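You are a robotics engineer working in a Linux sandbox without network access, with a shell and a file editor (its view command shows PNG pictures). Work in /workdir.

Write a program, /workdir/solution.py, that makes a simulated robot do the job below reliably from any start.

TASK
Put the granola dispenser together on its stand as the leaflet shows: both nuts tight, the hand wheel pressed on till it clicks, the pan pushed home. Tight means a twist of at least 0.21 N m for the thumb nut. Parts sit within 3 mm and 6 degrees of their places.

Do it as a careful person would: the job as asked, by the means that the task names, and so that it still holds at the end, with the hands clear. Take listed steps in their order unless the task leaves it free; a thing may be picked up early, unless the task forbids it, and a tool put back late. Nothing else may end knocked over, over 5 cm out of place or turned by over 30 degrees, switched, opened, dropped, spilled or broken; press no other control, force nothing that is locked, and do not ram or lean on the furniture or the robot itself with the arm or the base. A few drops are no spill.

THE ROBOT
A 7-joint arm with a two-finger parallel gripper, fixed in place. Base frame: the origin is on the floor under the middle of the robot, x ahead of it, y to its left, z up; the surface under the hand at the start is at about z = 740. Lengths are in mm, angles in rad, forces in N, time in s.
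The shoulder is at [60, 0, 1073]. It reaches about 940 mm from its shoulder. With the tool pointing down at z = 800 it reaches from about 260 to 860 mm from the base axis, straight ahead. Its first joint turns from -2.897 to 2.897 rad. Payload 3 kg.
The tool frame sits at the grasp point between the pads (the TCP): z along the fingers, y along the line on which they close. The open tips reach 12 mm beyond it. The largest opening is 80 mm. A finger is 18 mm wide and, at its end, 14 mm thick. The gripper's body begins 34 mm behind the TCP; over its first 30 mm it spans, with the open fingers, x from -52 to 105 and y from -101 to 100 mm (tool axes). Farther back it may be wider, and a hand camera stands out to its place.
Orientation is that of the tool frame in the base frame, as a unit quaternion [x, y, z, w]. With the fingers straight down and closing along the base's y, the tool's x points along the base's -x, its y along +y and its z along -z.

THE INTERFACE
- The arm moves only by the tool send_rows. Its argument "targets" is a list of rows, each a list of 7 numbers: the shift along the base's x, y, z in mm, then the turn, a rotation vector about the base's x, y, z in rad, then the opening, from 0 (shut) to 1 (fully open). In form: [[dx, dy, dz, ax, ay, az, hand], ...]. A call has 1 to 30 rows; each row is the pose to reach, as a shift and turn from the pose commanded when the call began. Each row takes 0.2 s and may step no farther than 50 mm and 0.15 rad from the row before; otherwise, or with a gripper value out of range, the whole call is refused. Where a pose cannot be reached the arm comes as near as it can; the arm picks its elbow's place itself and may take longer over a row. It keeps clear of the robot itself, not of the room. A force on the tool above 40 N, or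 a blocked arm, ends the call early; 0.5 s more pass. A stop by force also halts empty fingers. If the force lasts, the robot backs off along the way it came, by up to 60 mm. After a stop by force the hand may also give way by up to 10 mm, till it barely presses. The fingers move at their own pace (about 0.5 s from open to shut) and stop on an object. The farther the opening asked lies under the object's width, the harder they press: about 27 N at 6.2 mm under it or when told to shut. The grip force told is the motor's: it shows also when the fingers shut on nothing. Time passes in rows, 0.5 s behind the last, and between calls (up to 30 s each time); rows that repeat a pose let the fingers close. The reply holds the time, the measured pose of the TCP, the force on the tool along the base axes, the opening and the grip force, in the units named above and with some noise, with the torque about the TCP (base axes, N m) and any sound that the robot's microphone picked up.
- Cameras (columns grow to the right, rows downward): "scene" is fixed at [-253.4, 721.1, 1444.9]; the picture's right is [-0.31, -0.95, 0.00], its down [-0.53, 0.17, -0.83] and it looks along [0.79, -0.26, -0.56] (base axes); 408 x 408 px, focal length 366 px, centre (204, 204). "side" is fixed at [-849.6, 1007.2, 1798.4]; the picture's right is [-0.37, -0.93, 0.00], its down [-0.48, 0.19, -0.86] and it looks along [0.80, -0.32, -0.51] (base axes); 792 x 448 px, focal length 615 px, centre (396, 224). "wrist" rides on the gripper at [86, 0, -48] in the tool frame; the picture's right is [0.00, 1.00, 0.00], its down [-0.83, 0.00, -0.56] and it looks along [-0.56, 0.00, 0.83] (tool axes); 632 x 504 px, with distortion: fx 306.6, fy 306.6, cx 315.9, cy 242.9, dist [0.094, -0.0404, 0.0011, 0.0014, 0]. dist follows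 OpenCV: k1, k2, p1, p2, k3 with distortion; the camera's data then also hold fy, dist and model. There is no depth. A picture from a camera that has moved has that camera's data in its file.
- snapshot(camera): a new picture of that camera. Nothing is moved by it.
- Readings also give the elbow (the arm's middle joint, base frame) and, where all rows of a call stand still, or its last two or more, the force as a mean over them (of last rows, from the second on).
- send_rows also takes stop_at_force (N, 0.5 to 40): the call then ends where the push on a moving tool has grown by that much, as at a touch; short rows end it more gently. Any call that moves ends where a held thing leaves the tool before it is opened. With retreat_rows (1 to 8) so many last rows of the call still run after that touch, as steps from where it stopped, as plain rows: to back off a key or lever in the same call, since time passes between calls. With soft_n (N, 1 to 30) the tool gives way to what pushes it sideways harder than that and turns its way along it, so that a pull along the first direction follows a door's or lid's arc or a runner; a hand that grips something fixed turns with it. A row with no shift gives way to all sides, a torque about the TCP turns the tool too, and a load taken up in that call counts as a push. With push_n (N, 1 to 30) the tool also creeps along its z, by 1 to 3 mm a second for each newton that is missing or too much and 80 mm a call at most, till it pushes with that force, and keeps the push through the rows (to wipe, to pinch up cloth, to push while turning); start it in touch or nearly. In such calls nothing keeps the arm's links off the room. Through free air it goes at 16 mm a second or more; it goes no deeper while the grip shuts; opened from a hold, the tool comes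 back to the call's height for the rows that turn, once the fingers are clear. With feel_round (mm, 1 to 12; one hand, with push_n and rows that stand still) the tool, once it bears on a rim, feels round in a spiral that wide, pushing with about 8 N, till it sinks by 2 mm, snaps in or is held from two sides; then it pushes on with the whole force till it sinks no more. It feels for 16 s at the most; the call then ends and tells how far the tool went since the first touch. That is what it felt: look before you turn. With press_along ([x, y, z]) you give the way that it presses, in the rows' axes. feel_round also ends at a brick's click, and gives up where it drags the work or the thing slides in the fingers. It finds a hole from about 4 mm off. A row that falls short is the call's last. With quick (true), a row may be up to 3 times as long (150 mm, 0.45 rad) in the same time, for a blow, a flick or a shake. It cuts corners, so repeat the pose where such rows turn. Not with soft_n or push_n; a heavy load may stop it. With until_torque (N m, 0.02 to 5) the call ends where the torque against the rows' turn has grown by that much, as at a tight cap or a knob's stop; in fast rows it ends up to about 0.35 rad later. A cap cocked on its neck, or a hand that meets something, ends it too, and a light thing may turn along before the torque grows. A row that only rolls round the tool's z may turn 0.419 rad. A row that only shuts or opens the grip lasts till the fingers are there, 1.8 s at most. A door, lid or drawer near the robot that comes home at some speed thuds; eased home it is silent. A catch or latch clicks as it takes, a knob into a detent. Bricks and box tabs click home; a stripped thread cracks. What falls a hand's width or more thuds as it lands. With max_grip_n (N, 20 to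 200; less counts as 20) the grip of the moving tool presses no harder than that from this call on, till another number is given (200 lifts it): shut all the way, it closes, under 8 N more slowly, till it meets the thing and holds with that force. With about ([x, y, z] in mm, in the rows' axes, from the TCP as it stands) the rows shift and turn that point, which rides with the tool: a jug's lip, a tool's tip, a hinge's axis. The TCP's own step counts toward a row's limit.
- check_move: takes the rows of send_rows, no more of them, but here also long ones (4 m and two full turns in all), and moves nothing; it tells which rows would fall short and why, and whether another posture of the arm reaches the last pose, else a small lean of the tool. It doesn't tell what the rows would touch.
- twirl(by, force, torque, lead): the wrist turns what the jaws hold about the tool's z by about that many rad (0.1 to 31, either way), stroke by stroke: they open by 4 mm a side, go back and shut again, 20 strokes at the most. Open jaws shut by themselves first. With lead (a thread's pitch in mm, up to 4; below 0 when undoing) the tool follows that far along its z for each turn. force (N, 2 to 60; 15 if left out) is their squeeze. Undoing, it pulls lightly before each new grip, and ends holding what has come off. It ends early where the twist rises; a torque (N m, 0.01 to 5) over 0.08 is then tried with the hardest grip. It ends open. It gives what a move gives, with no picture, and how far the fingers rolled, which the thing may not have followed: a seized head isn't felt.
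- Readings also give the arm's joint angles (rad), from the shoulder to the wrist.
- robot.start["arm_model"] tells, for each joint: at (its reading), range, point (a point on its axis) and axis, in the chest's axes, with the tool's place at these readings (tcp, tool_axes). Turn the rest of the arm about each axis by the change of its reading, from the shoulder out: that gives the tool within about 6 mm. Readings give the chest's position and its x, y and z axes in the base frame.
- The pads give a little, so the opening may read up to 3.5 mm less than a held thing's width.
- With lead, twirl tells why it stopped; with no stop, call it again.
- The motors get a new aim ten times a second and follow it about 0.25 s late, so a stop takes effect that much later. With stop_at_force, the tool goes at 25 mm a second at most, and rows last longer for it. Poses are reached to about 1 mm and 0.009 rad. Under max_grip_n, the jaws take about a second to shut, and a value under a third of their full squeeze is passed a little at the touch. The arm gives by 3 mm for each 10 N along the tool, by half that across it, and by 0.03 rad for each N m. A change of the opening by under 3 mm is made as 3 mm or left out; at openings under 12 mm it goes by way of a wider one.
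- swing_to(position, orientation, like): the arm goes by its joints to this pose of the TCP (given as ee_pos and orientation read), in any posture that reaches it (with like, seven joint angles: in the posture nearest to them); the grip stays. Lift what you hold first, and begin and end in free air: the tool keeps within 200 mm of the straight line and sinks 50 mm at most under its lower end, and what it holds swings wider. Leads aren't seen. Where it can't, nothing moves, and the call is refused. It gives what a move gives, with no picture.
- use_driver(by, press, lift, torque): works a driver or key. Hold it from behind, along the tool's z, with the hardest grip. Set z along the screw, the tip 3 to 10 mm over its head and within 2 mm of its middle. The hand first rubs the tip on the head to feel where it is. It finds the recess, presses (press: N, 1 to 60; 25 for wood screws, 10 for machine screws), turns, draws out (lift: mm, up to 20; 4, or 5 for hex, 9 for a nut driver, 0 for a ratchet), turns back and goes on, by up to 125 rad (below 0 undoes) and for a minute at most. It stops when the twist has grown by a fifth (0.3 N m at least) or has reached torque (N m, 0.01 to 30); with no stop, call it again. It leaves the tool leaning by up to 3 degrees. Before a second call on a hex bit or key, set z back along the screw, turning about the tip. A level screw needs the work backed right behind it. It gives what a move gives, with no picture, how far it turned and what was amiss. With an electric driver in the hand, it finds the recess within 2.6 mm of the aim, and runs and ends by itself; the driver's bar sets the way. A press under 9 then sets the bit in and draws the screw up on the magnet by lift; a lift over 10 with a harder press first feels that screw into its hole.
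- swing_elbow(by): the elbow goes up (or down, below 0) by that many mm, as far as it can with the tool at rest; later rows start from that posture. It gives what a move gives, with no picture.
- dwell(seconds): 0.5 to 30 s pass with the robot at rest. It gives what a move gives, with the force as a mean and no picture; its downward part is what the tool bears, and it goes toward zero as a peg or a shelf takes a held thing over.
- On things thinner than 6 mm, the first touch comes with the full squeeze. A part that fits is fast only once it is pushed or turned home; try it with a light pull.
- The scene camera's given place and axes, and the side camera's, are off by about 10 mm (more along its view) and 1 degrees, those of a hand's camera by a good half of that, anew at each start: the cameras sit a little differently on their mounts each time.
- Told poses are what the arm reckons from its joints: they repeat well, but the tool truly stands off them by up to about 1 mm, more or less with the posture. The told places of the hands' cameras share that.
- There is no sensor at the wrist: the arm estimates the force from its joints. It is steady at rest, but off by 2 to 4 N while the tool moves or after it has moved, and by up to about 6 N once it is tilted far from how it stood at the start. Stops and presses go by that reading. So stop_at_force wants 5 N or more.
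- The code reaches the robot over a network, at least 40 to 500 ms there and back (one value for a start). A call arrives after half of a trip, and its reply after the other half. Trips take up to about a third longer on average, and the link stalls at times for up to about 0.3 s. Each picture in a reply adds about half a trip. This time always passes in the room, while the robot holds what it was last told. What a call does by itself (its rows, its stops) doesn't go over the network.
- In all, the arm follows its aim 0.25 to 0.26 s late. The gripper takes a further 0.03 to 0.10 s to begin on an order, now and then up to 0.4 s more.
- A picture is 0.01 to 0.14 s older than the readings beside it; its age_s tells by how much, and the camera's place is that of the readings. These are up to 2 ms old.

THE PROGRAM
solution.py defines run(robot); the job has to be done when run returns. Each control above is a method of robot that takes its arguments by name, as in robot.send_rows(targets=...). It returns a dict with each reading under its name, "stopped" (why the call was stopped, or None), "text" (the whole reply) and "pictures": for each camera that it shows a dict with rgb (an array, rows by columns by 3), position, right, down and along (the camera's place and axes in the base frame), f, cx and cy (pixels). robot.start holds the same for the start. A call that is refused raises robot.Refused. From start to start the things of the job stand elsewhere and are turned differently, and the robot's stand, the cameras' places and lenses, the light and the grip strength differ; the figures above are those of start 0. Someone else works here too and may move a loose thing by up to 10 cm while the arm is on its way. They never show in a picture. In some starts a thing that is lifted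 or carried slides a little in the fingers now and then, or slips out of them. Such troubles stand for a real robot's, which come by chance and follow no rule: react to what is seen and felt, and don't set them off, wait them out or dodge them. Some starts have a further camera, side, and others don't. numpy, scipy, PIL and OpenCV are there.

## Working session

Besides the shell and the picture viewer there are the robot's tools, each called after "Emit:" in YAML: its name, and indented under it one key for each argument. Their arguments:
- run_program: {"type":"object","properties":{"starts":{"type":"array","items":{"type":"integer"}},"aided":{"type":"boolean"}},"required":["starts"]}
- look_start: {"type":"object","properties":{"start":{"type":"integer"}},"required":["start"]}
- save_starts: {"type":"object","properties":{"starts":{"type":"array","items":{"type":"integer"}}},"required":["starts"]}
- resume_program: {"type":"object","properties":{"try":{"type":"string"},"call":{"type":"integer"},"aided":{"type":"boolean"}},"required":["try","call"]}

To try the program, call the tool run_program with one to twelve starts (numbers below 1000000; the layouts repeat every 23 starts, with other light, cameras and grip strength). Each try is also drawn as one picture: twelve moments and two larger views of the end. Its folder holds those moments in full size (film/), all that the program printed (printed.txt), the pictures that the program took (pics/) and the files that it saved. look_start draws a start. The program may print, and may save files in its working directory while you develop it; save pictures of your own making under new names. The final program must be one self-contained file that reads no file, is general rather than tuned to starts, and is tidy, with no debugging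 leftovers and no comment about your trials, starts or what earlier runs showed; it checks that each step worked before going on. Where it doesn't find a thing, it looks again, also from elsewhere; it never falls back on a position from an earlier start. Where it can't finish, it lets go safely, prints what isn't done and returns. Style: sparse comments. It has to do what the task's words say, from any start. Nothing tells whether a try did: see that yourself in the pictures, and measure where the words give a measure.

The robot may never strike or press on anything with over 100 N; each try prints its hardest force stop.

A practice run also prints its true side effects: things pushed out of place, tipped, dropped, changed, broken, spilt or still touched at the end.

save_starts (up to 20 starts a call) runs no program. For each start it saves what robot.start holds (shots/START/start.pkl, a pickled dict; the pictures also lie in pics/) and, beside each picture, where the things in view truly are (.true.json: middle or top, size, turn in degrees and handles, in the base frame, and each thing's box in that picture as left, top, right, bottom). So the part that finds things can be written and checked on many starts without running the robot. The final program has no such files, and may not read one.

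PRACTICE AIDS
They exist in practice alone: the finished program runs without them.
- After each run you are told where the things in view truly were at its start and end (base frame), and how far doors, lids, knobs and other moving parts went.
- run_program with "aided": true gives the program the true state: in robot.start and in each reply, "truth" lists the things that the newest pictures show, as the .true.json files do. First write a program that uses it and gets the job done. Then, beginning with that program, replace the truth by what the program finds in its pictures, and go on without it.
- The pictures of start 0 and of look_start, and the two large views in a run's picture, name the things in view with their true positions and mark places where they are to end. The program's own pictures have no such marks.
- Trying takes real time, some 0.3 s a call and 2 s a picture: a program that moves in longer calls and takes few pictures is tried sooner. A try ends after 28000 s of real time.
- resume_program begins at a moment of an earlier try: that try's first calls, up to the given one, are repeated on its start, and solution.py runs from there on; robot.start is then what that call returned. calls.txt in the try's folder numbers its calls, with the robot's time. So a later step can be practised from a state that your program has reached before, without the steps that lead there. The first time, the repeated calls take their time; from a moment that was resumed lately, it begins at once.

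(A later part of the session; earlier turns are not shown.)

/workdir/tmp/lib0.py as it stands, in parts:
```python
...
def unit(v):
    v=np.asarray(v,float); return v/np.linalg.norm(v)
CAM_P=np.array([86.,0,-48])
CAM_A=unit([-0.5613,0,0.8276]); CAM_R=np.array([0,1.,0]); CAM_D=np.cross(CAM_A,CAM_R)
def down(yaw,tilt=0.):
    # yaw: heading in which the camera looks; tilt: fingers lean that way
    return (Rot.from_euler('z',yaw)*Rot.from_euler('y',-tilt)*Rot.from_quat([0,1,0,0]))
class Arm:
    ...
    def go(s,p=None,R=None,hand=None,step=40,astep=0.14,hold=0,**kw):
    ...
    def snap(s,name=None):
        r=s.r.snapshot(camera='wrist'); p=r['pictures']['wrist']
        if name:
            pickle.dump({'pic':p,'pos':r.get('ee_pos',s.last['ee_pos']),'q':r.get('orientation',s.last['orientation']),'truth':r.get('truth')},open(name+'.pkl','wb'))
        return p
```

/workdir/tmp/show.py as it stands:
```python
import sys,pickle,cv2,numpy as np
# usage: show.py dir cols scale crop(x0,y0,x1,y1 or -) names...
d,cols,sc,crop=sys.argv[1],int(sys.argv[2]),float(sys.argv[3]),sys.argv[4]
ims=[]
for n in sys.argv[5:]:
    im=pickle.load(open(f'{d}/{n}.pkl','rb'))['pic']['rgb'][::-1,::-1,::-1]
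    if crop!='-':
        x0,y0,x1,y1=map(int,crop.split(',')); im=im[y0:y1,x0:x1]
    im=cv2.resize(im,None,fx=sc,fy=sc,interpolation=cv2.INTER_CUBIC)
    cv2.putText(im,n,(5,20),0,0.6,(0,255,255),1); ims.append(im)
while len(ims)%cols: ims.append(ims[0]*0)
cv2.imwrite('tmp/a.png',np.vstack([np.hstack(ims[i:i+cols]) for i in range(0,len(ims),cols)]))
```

View /workdir/tmp/b.png

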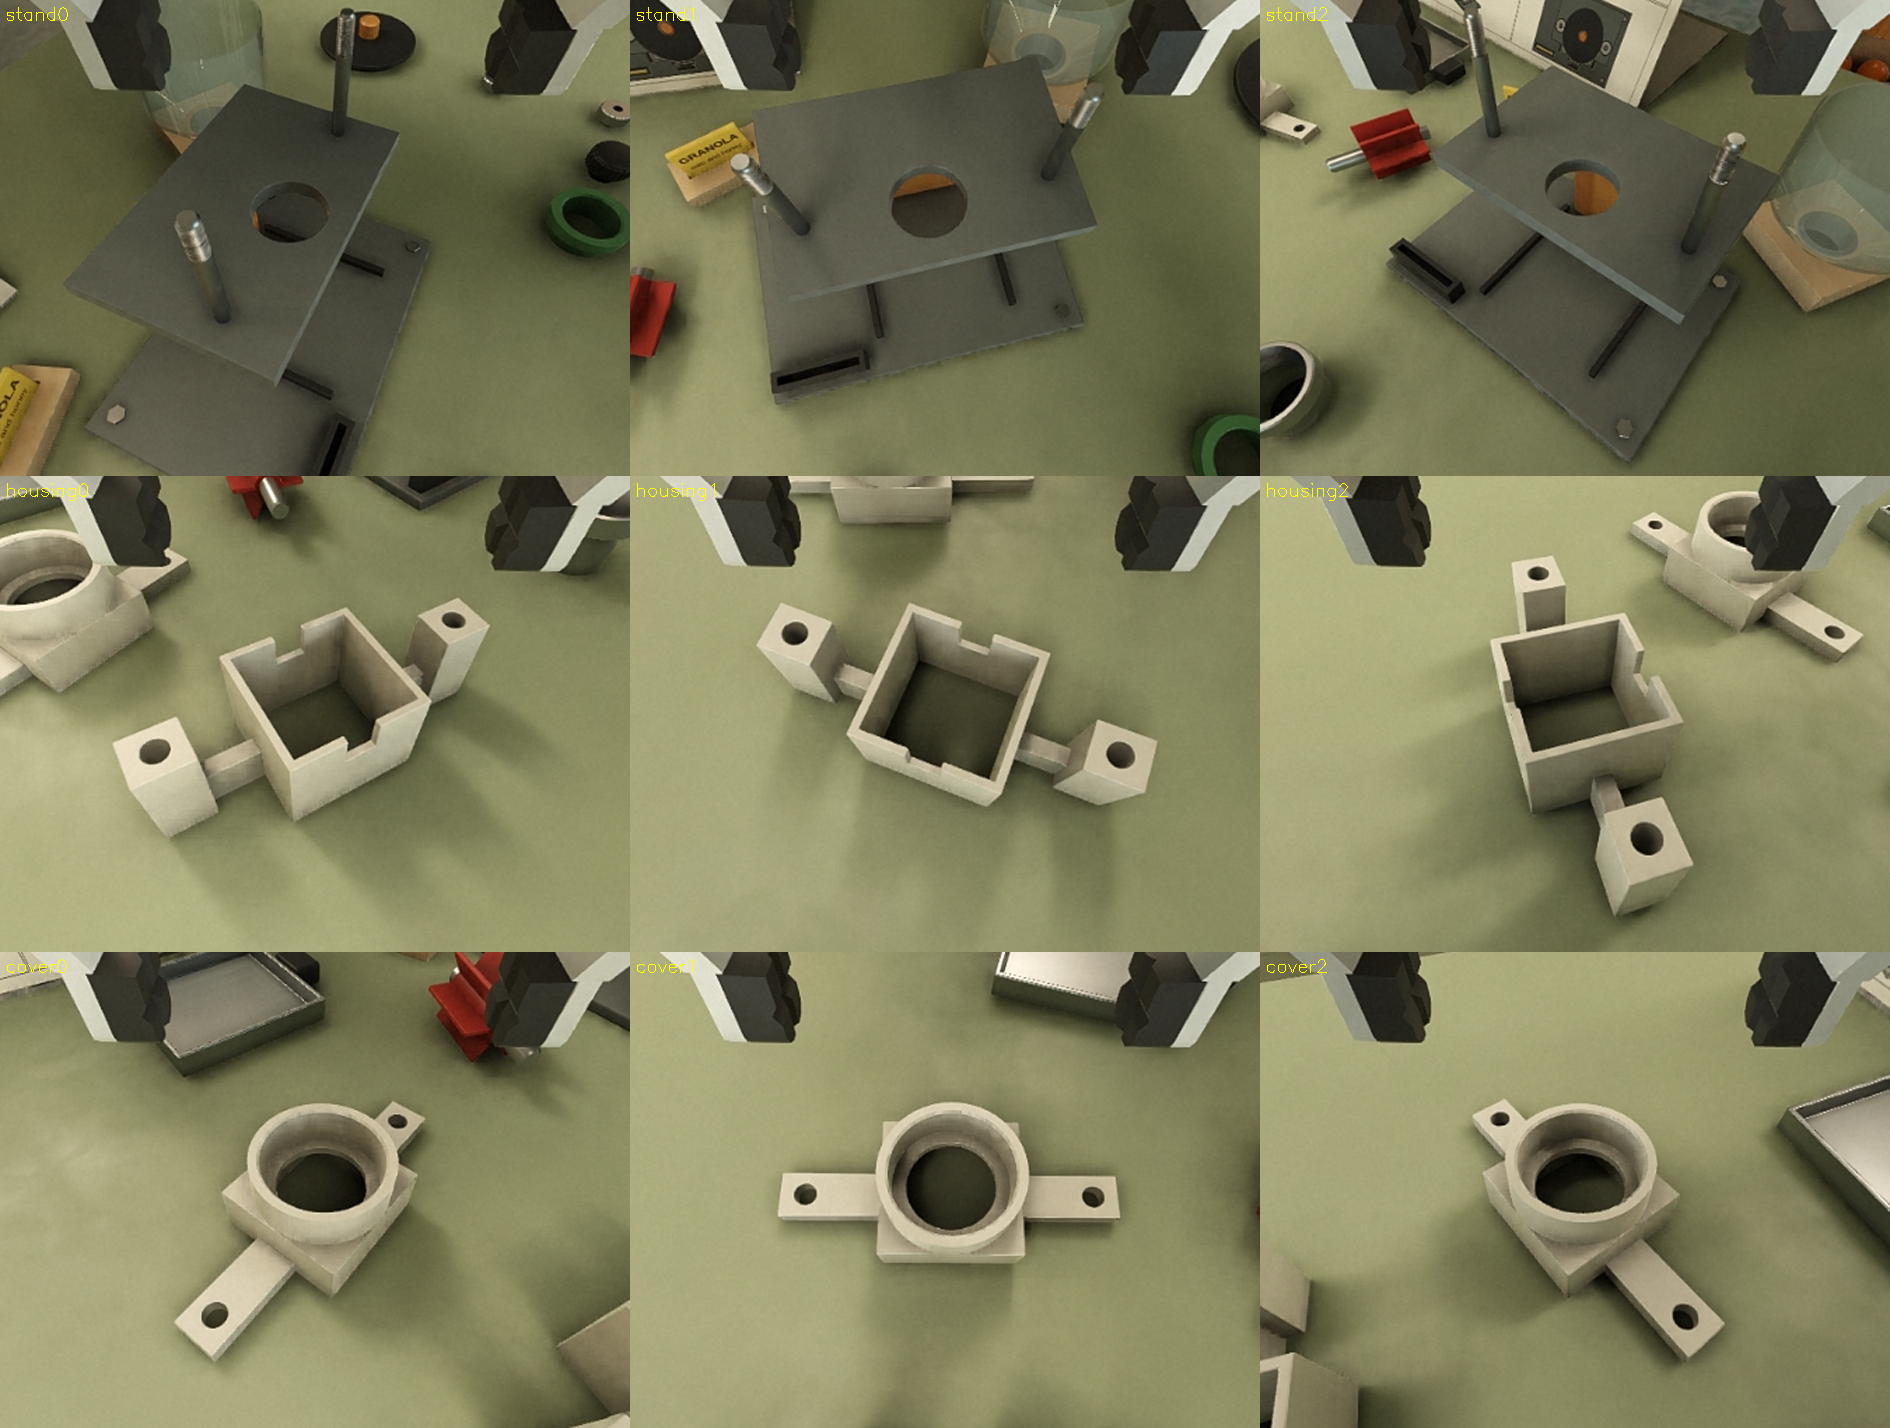

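View /workdir/tmp/a.png

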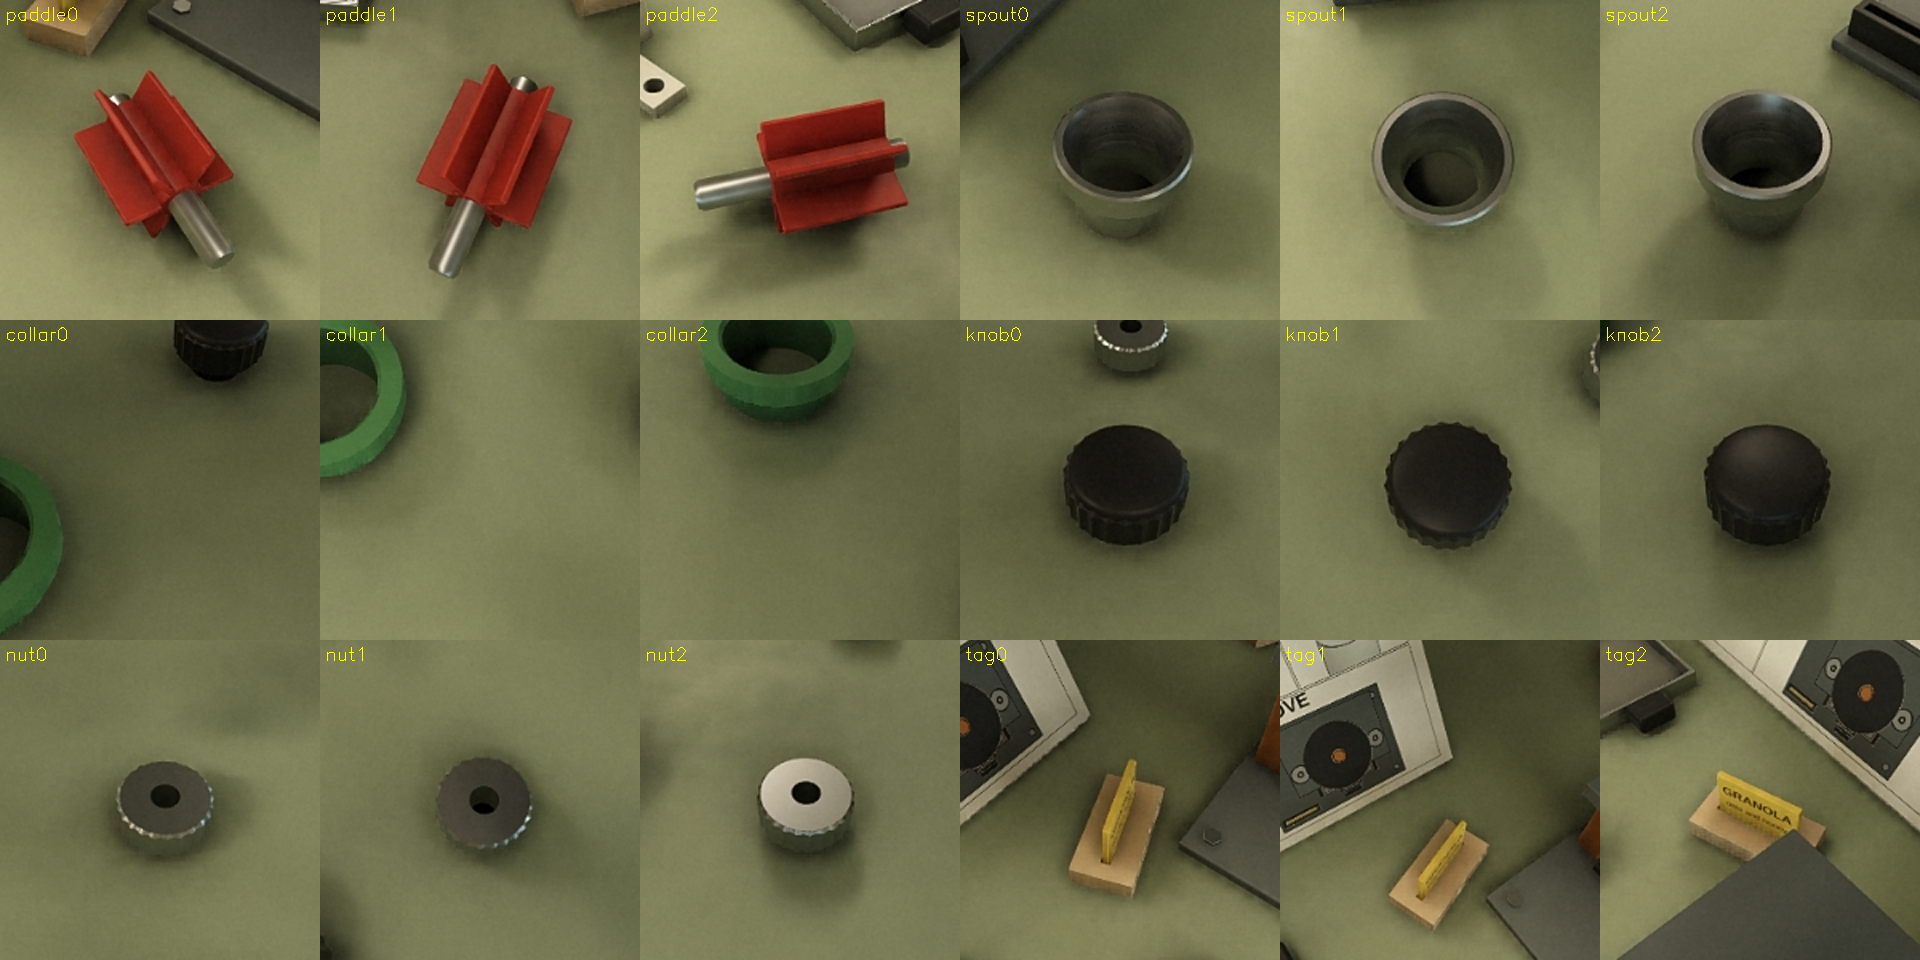

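```bash
cd /workdir; python3 - <<'E'
import pickle,numpy as np,cv2
d=pickle.load(open('shots/6/start.pkl','rb'))
p=d['pictures']['wrist']
K=np.array([[p['f'],0,p['cx']],[0,p['fy'],p['cy']],[0,0,1]])
for uv,z in (((432,265),868),((398,298),935),((509,298),935)):
    n=cv2.undistortPoints(np.array([[uv]],float),K,p['dist'])[0,0]
    r=p['along']+n[0]*p['right']+n[1]*p['down']
    print(p['position']+r*(z-p['position'][2])/r[2])
for s in range(8):
    p=pickle.load(open(f'shots/{s}/start.pkl','rb'))['pictures']['wrist']
    print(p['f'],p['fy'],p['cx'],p['cy'],p['dist'],p['age_s'])
E
cat >> tmp/lib0.py <<'E'
SH=np.array([60.,0,1073])
def wdist(p,R):
    z=R.apply([0,0,1]); F=np.asarray(p)-207*z-SH; a=F@z
    return np.hypot(a,np.linalg.norm(F-a*z)-88)
def lowest(p,R):
    pts=np.array([[x,y,z] for x,y,z in [(-52,-101,-34),(-52,101,-34),(32,-101,-34),(32,101,-34),(110,-25,-30),(110,25,-30),(110,25,-75),(110,-25,-75),(9,54,12),(9,-54,12),(-9,54,12),(-9,-54,12)]],float)
    return (R.apply(pts)+p)[:,2].min()
def reachable(p,R):
    p=np.array(p,float)
    while wdist(p,R)>705: p[:2]-=2*unit(p[:2]-SH[:2])
    return p
E
cat tmp/lib0.py > solution.py; cat >> solution.py <<'E'
def run(robot):
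    a=Arm(robot)
    T={t['name']:np.array(t['centre']) for t in robot.start['truth']}
    def views(n,c,vs,zs=1000):
        c=np.array(c,float); h=np.arctan2(c[1],c[0]-60)
        for j,(y,t,d) in enumerate(vs):
            R=down(h+y,t); p=c-R.apply(CAM_A)*d-R.apply(CAM_P)
            p=reachable(p,R)
            p[2]+=max(0,775-lowest(p,R))
            a.go(reachable([a.p[0],a.p[1],max(a.p[2],zs)],a.R))
            a.go(reachable([p[0],p[1],max(p[2],zs)],R),R)
            a.go(p,R,hold=3,step=30)
            a.snap(f'{n}{j}')
        a.go(reachable([a.p[0],a.p[1],max(a.p[2],1000)],a.R))
    views('lid',T['hopper lid'],[(0,0.6,200),(-0.5,0.2,180),(0.5,0.3,190),(0,0.8,230)],900)
    views('hopper',T['clear hopper'],[(0,0.7,220),(0.3,0.3,220),(0.6,0.5,230),(0.1,0.1,230)],930)
    views('collar',T['sealing collar'],[(-0.5,-0.3,150),(-0.3,0.55,180),(0.6,0,150)],900)
    views('knob',T['black hand wheel'],[(0,0.55,170),(-1,0.5,170)],900)
    views('spout',T['steel spout'],[(0.3,0.55,180),(0.9,0.3,170)],900)
    views('stand',[740,40,820],[(0,0.3,330),(0.5,0.3,300),(-0.5,0.3,300),(0,-0.1,280),(1.3,0,280),(-1.3,0,280),(0,0.6,260)])
    views('base',[720,40,770],[(0.,0.25,260),(-0.5,0.25,260)])
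    views('pan',T['spill pan'],[(0,0.1,260),(0.3,0.3,250),(-0.3,0.3,280),(0.1,0.15,210)],950)
    views('tag',T['granola name tag'],[(-0.4,0.1,250),(-0.2,0.3,240)])
    views('paddle',T['paddle wheel'],[(-0.3,0.2,190),(-0.3,-0.2,180)])
    for k,(y,t) in enumerate(((0,0),(1.57,0),(-1.57,0),(0,0.8))):
        a.go([560,150,1030],down(y,t),hold=2)
        for c in ('scene','side'):
            pickle.dump({'pic':robot.snapshot(camera=c)['pictures'][c],'pos':a.last['ee_pos'],'q':a.last['orientation'],'j':a.last['joint angles']},open(f'hand{c}{k}.pkl','wb'))
    for k,o in enumerate((1,0.75,0.5,0.25,0)):
        a.go([480,-100,900],down(0,-0.3),hand=o,hold=5); print(a.last['opening'],a.last['finger_force']); a.snap(f'fing{k}')
E
```

```text
[708.78886283  11.39723484 868.        ]
[703.67496868 -48.57708022 935.        ]
[701.7736928   72.10794321 935.        ]
306.6 306.6 315.9 242.9 [ 0.094  -0.0404  0.0011  0.0014  0.    ] 0.116
306.6 306.6 315.9 242.9 [ 0.094  -0.0404  0.0011  0.0014  0.    ] 0.044
306.6 306.6 315.9 242.9 [ 0.094  -0.0404  0.0011  0.0014  0.    ] 0.027
306.6 306.6 315.9 242.9 [ 0.094  -0.0404  0.0011  0.0014  0.    ] 0.081
306.6 306.6 315.9 242.9 [ 0.094  -0.0404  0.0011  0.0014  0.    ] 0.038
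306.6 306.6 315.9 242.9 [ 0.094  -0.0404  0.0011  0.0014  0.    ] 0.029
306.6 306.6 315.9 242.9 [ 0.094  -0.0404  0.0011  0.0014  0.    ] 0.041
306.6 306.6 315.9 242.9 [ 0.094  -0.0404  0.0011  0.0014  0.    ] 0.108
```

Emit:
run_program:
  starts: [6]
  aided: true

```text
start 6: the program ran to its end; ended at 222 s after 160 calls; force stops 1, the hardest at 64 N; side effects: none; picture: runs/006_start6/film.png
truly, at the start (base frame, mm): steel spout middle [560.0, 102.0, 760.0], turned -61.0 degrees; wheel housing middle [611.0, 345.0, 762.0], turned -117.0 degrees; housing cover middle [732.0, 358.0, 760.0], turned -93.0 degrees; paddle wheel middle [735.0, 232.0, 761.0], turned -89.0 degrees; sealing collar middle [513.0, -53.0, 751.0], turned -56.0 degrees; clear hopper middle [867.0, -159.0, 799.0], turned -80.0 degrees; hopper lid middle [797.0, -316.0, 756.0], turned -81.0 degrees; spill pan middle [832.0, 395.0, 748.0], turned 0.0 degrees; granola name tag middle [841.0, 242.0, 764.0], turned -87.0 degrees; thumb nut middle [514.0, -246.0, 747.0], turned -81.0 degrees; thumb nut middle [523.0, -319.0, 747.0], turned -65.0 degrees; black hand wheel middle [631.0, -201.0, 753.0], turned -125.0 degrees
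truly, at the end (base frame, mm): steel spout middle [560.0, 102.0, 760.0], turned -61.0 degrees; wheel housing middle [611.0, 345.0, 762.0], turned -117.0 degrees; housing cover middle [732.0, 358.0, 760.0], turned -93.0 degrees; paddle wheel middle [735.0, 232.0, 761.0], turned -89.0 degrees; sealing collar middle [513.0, -53.0, 751.0], turned -56.0 degrees; clear hopper middle [867.0, -159.0, 799.0], turned -80.0 degrees; hopper lid middle [797.0, -316.0, 756.0], turned -81.0 degrees; spill pan middle [832.0, 395.0, 748.0], turned 0.0 degrees; granola name tag middle [841.0, 242.0, 764.0], turned -87.0 degrees; thumb nut middle [514.0, -246.0, 747.0], turned -81.0 degrees; thumb nut middle [523.0, -319.0, 747.0], turned -65.0 degrees; black hand wheel middle [631.0, -201.0, 753.0], turned -125.0 degrees; draining block middle [867.0, -159.0, 751.0], turned -80.0 degrees
55, 0.98, 0.017, 0.121]
contact_force: [-0.7, -0.5, -1.8]
wrist_torque: [0.12, 0.06, -0.04]
opening: 79.9
finger_force: 0.1
joint angles: [2.857, -1.45, -1.564, 1.325, -1.623, 1.426, 0.737]
elbow: [384.0, -9.1, 1111.2]
out of reach, approached as far as the arm can: row 2 (row 2: joint 1 at its end (1 is at the shoulder); short by 12.0 mm and 0.07 rad)
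joints allow a turn about the tool's z of: [1.222, -4.363]
chest position: [0.1, 0.2, 1073.0]
chest axes: [[1.0, 0.0, 0.0], [0.0, 1.0, 0.0], [0.0, 0.0, 1.0]]
stops so far: 1, the hardest at 64 N
SHORT [789.7 367.7 867.6] time: 163.9
ee_pos: [738.5, 371.6, 948.8]
orientation: [-0.155, 0.98, 0.018, 0.122]
contact_force: [0.4, -0.2, -1.8]
wrist_torque: [0.13, 0.15, -0.05]
opening: 79.9
finger_force: 0.1
joint angles: [2.855, -1.452, -1.566, 1.326, -1.625, 1.424, 0.74]
elbow: [384.0, -9.1, 1111.2]
out of reach, approached as far as the arm can: row 1 (row 1: joint 1 at its end (1 is at the shoulder); short by 23.0 mm and 0.07 rad)
joints allow a turn about the tool's z of: [1.222, -4.363]
chest position: [0.1, 0.2, 1073.0]
chest axes: [[1.0, 0.0, 0.0], [0.0, 1.0, 0.0], [0.0, 0.0, 1.0]]
stops so far: 1, the hardest at 64 N
SHORT [ 738.5  371.6 1000. ] time: 165.2
ee_pos: [739.7, 368.6, 965.8]
orientation: [-0.154, 0.98, 0.018, 0.122]
contact_force: [0.6, 0.8, -1.2]
wrist_torque: [0.01, 0.29, -0.14]
opening: 79.9
finger_force: 0.1
joint angles: [2.855, -1.381, -1.607, 1.318, -1.543, 1.4, 0.73]
elbow: [381.0, -8.9, 1129.9]
out of reach, approached as far as the arm can: row 1 (row 1: joint 1 at its end (1 is at the shoulder); short by 9.0 mm and 0.0 rad)
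joints allow a turn about the tool's z of: [1.222, -4.363]
chest position: [0.1, 0.2, 1073.0]
chest axes: [[1.0, 0.0, 0.0], [0.0, 1.0, 0.0], [0.0, 0.0, 1.0]]
stops so far: 1, the hardest at 64 N
SHORT [ 739.7  368.6 1000. ] time: 166.1
ee_pos: [740.3, 368.2, 978.3]
orientation: [-0.155, 0.98, 0.017, 0.121]
contact_force: [-1.6, 1.8, -2.6]
wrist_torque: [0.0, 0.08, -0.16]
opening: 79.9
finger_force: 0.2
joint angles: [2.859, -1.365, -1.597, 1.306, -1.529, 1.414, 0.721]
elbow: [379.9, -6.9, 1135.1]
out of reach, approached as far as the arm can: row 1 (row 1: joint 1 at its end (1 is at the shoulder); short by 21.0 mm and 0.0 rad)
joints allow a turn about the tool's z of: [1.222, -4.363]
chest position: [0.1, 0.2, 1073.0]
chest axes: [[1.0, 0.0, 0.0], [0.0, 1.0, 0.0], [0.0, 0.0, 1.0]]
stops so far: 1, the hardest at 64 N
79.9 0.0
59.9 0.1
40.0 0.1
20.0 0.0
0.0 18.8
```

```bash
cd /workdir; grep -E "^STOP|^SHORT|ee_pos|joint angles|out of reach|stopped|force above" runs/006_start6/printed.txt | cut -c1-170 | head -40; grep -A14 ^STOP runs/006_start6/printed.txt
```

```text
STOP time: 29.1
ee_pos: [753.2, -144.7, 888.6]
joint angles: [-0.318, 0.625, 0.239, 1.946, 0.773, -0.157, -0.775]
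stopped in row 4: the force on the tool passed its limit at 64 N (the readings are from after the stop); the commanded pose is now the measured one
SHORT [764.  360.2 950. ] time: 149.7
ee_pos: [749.3, 330.0, 954.3]
joint angles: [2.857, -1.398, -1.6, 1.222, -1.471, 1.511, 0.567]
out of reach, approached as far as the arm can: row 8 (row 8: joint 1 at its end (1 is at the shoulder); short by 37.0 mm and 0.105 rad)
SHORT [764.  360.2 908.4] time: 150.6
ee_pos: [749.6, 330.0, 953.5]
joint angles: [2.857, -1.424, -1.567, 1.223, -1.508, 1.532, 0.569]
out of reach, approached as far as the arm can: row 1 (row 1: joint 1 at its end (1 is at the shoulder); short by 28.0 mm and 0.052 rad)
SHORT [789.7 367.7 950. ] time: 163.0
ee_pos: [738.5, 371.7, 949.6]
joint angles: [2.857, -1.45, -1.564, 1.325, -1.623, 1.426, 0.737]
out of reach, approached as far as the arm can: row 2 (row 2: joint 1 at its end (1 is at the shoulder); short by 12.0 mm and 0.07 rad)
SHORT [789.7 367.7 867.6] time: 163.9
ee_pos: [738.5, 371.6, 948.8]
joint angles: [2.855, -1.452, -1.566, 1.326, -1.625, 1.424, 0.74]
out of reach, approached as far as the arm can: row 1 (row 1: joint 1 at its end (1 is at the shoulder); short by 23.0 mm and 0.07 rad)
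SHORT [ 738.5  371.6 1000. ] time: 165.2
ee_pos: [739.7, 368.6, 965.8]
joint angles: [2.855, -1.381, -1.607, 1.318, -1.543, 1.4, 0.73]
out of reach, approached as far as the arm can: row 1 (row 1: joint 1 at its end (1 is at the shoulder); short by 9.0 mm and 0.0 rad)
SHORT [ 739.7  368.6 1000. ] time: 166.1
ee_pos: [740.3, 368.2, 978.3]
joint angles: [2.859, -1.365, -1.597, 1.306, -1.529, 1.414, 0.721]
out of reach, approached as far as the arm can: row 1 (row 1: joint 1 at its end (1 is at the shoulder); short by 21.0 mm and 0.0 rad)
STOP time: 29.1
ee_pos: [753.2, -144.7, 888.6]
orientation: [0.097, 0.935, -0.008, 0.34]
contact_force: [0.1, -3.3, -0.8]
mean force: [-4.36, -9.09, 16.74]
wrist_torque: [0.28, 0.22, 0.01]
opening: 79.9
finger_force: 0.0
joint angles: [-0.318, 0.625, 0.239, 1.946, 0.773, -0.157, -0.775]
elbow: [302.9, -60.1, 1282.2]
joints allow a turn about the tool's z of: [3.316, -4.887]
chest position: [-0.5, -1.0, 1073.0]
chest axes: [[1.0, 0.0, 0.0006], [0.0, 1.0, 0.0009], [-0.0006, -0.0009, 1.0]]
stops so far: 1, the hardest at 64 N
stopped in row 4: the force on the tool passed its limit at 64 N (the readings are from after the stop); the commanded pose is now the measured one
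```

View /workdir/runs/006_start6/film.png

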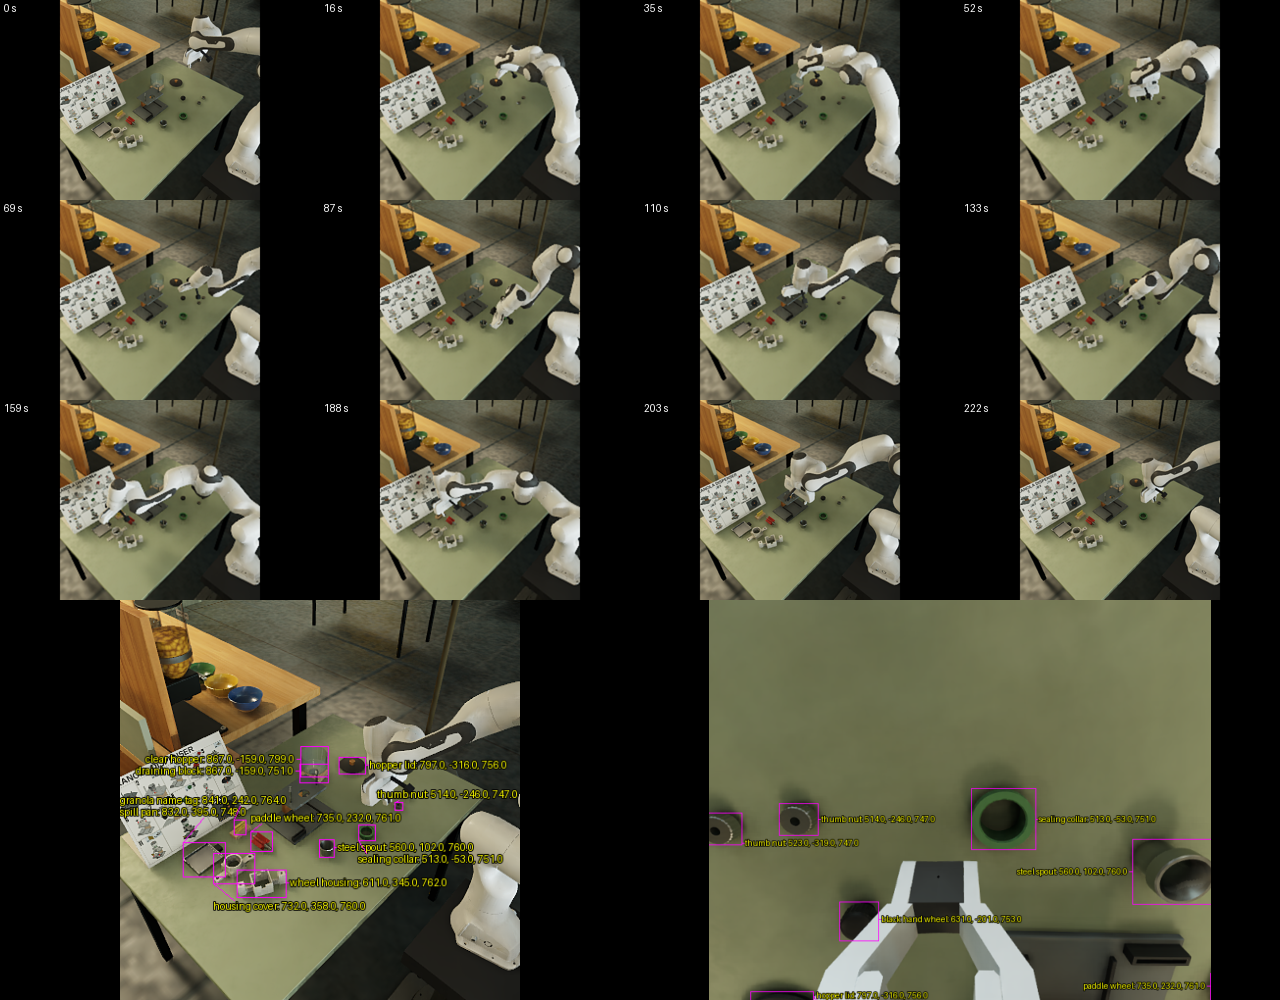

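```bash
cd /workdir; python3 tmp/show.py runs/006_start6 5 1.3 176,120,456,400 lid0 lid1 lid2 lid3 hopper0 hopper1 hopper2 hopper3 collar1 collar2 knob0 spout0 pan0 pan1 pan2 pan3 tag0 tag1 paddle0 paddle1; cp tmp/a.png tmp/b.png;  python3 tmp/show.py runs/006_start6 3 1.5 120,110,520,430 stand0 stand2 stand3 stand4 stand5 stand6 base0 base1 stand1
```

```text
(no output)
```

View /workdir/tmp/b.png

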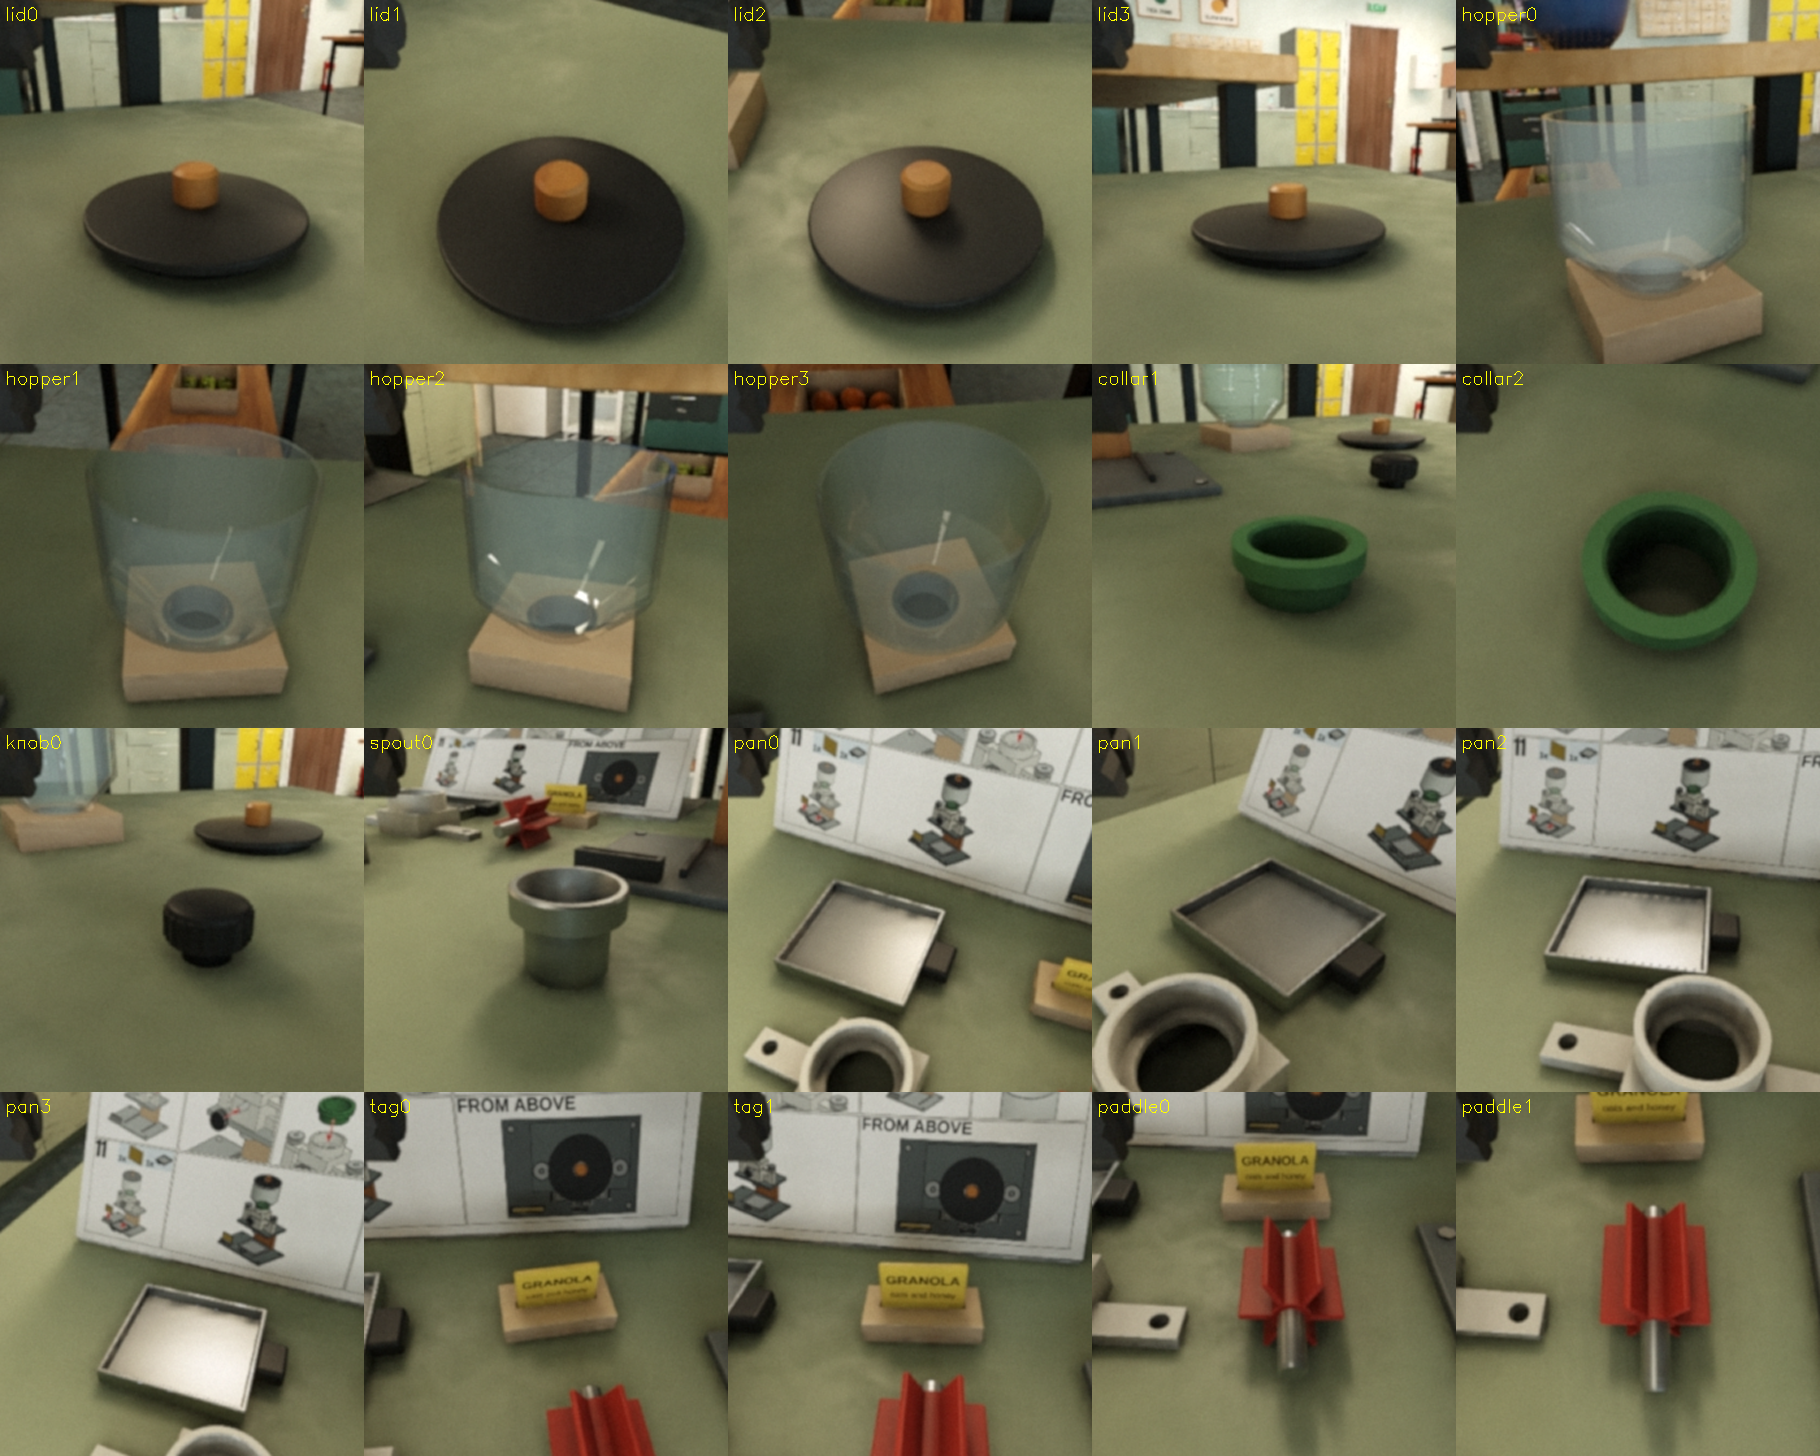

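View /workdir/tmp/a.png

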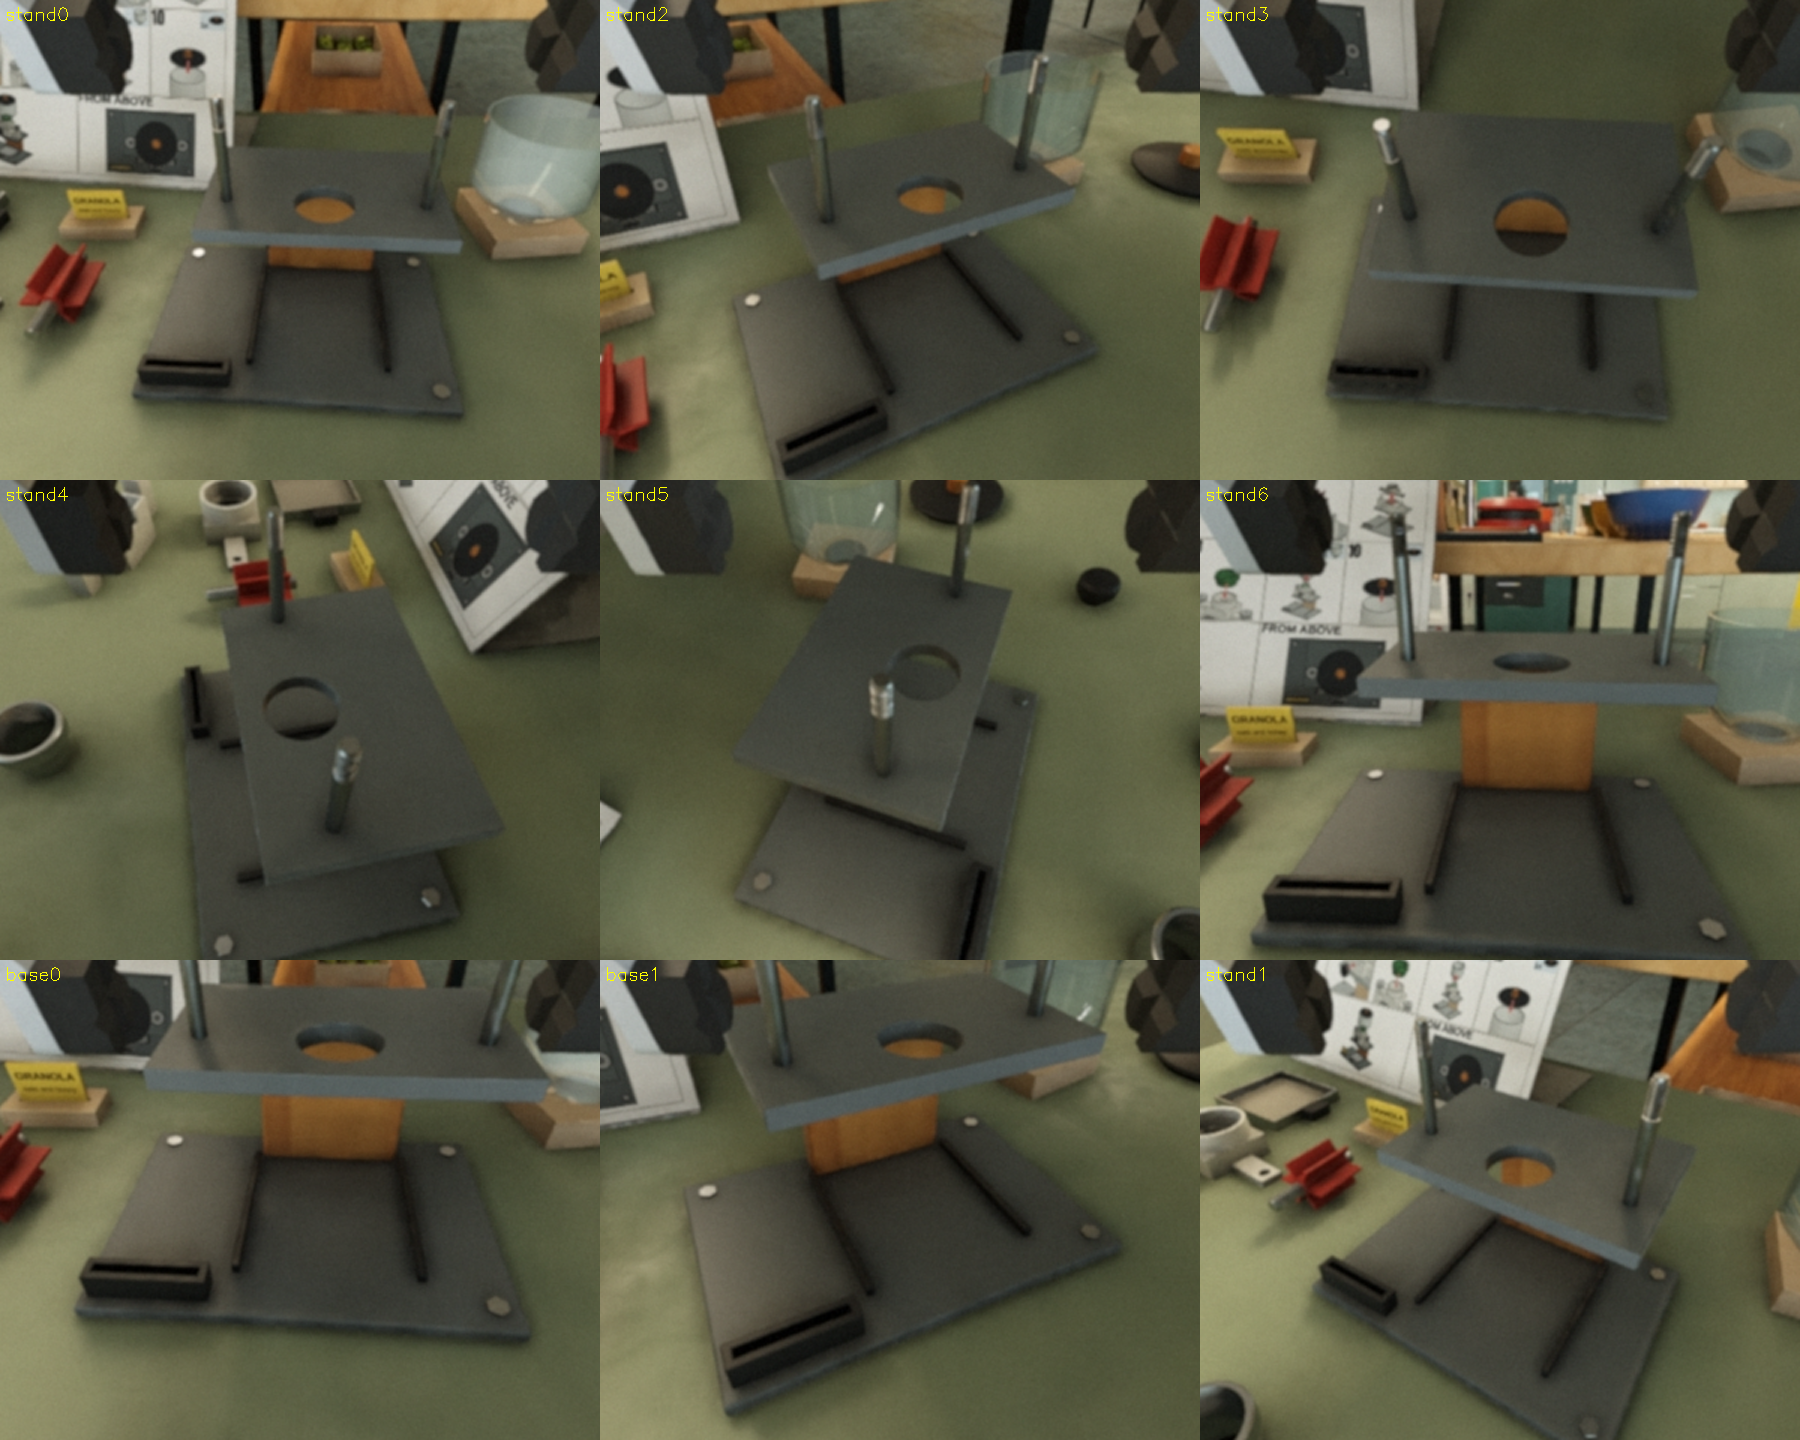

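```bash
cd /workdir; python3 - <<'E'
import pickle,numpy as np,cv2
from scipy.spatial.transform import Rotation as Rot
ims=[]
for c in ('scene','side'):
  for k in range(4):
    d=pickle.load(open(f'runs/006_start6/hand{c}{k}.pkl','rb'));p=d['pic']
    R=Rot.from_quat(d['q'])
    def pr(X):
        v=R.apply(X)+d['pos']-p['position']
        return np.stack([p['cx']+p['f']*(v@p['right'])/(v@p['along']),p['cy']+p['f']*(v@p['down'])/(v@p['along'])],-1)
    c0=pr([0,0,-90]).astype(int); h=55;S=4
    im=cv2.resize(p['rgb'][c0[1]-h:c0[1]+h,c0[0]-h:c0[0]+h,::-1],None,fx=S,fy=S,interpolation=cv2.INTER_CUBIC)
    for X,col in (([0,0,0],(0,0,255)),([86,0,-48],(0,255,0)),([-52,0,-34],(255,0,0)),([0,100,-34],(0,255,255)),([0,-100,-34],(255,0,255)),([0,0,-100],(0,0,255))):
        cv2.circle(im,tuple(((pr(X)-c0+h)*S).astype(int).tolist()),3,col,-1)
    ims.append(im)
f=[cv2.resize(pickle.load(open(f'runs/006_start6/fing{k}.pkl','rb'))['pic']['rgb'][::-1,::-1,::-1][:220,96:536],None,fx=1,fy=1) for k in (0,1,2,4)]
cv2.imwrite('tmp/a.png',np.vstack([np.hstack(ims[:4]),np.hstack(ims[4:]),np.hstack(f)]))
E
```

```text
(no output)
```

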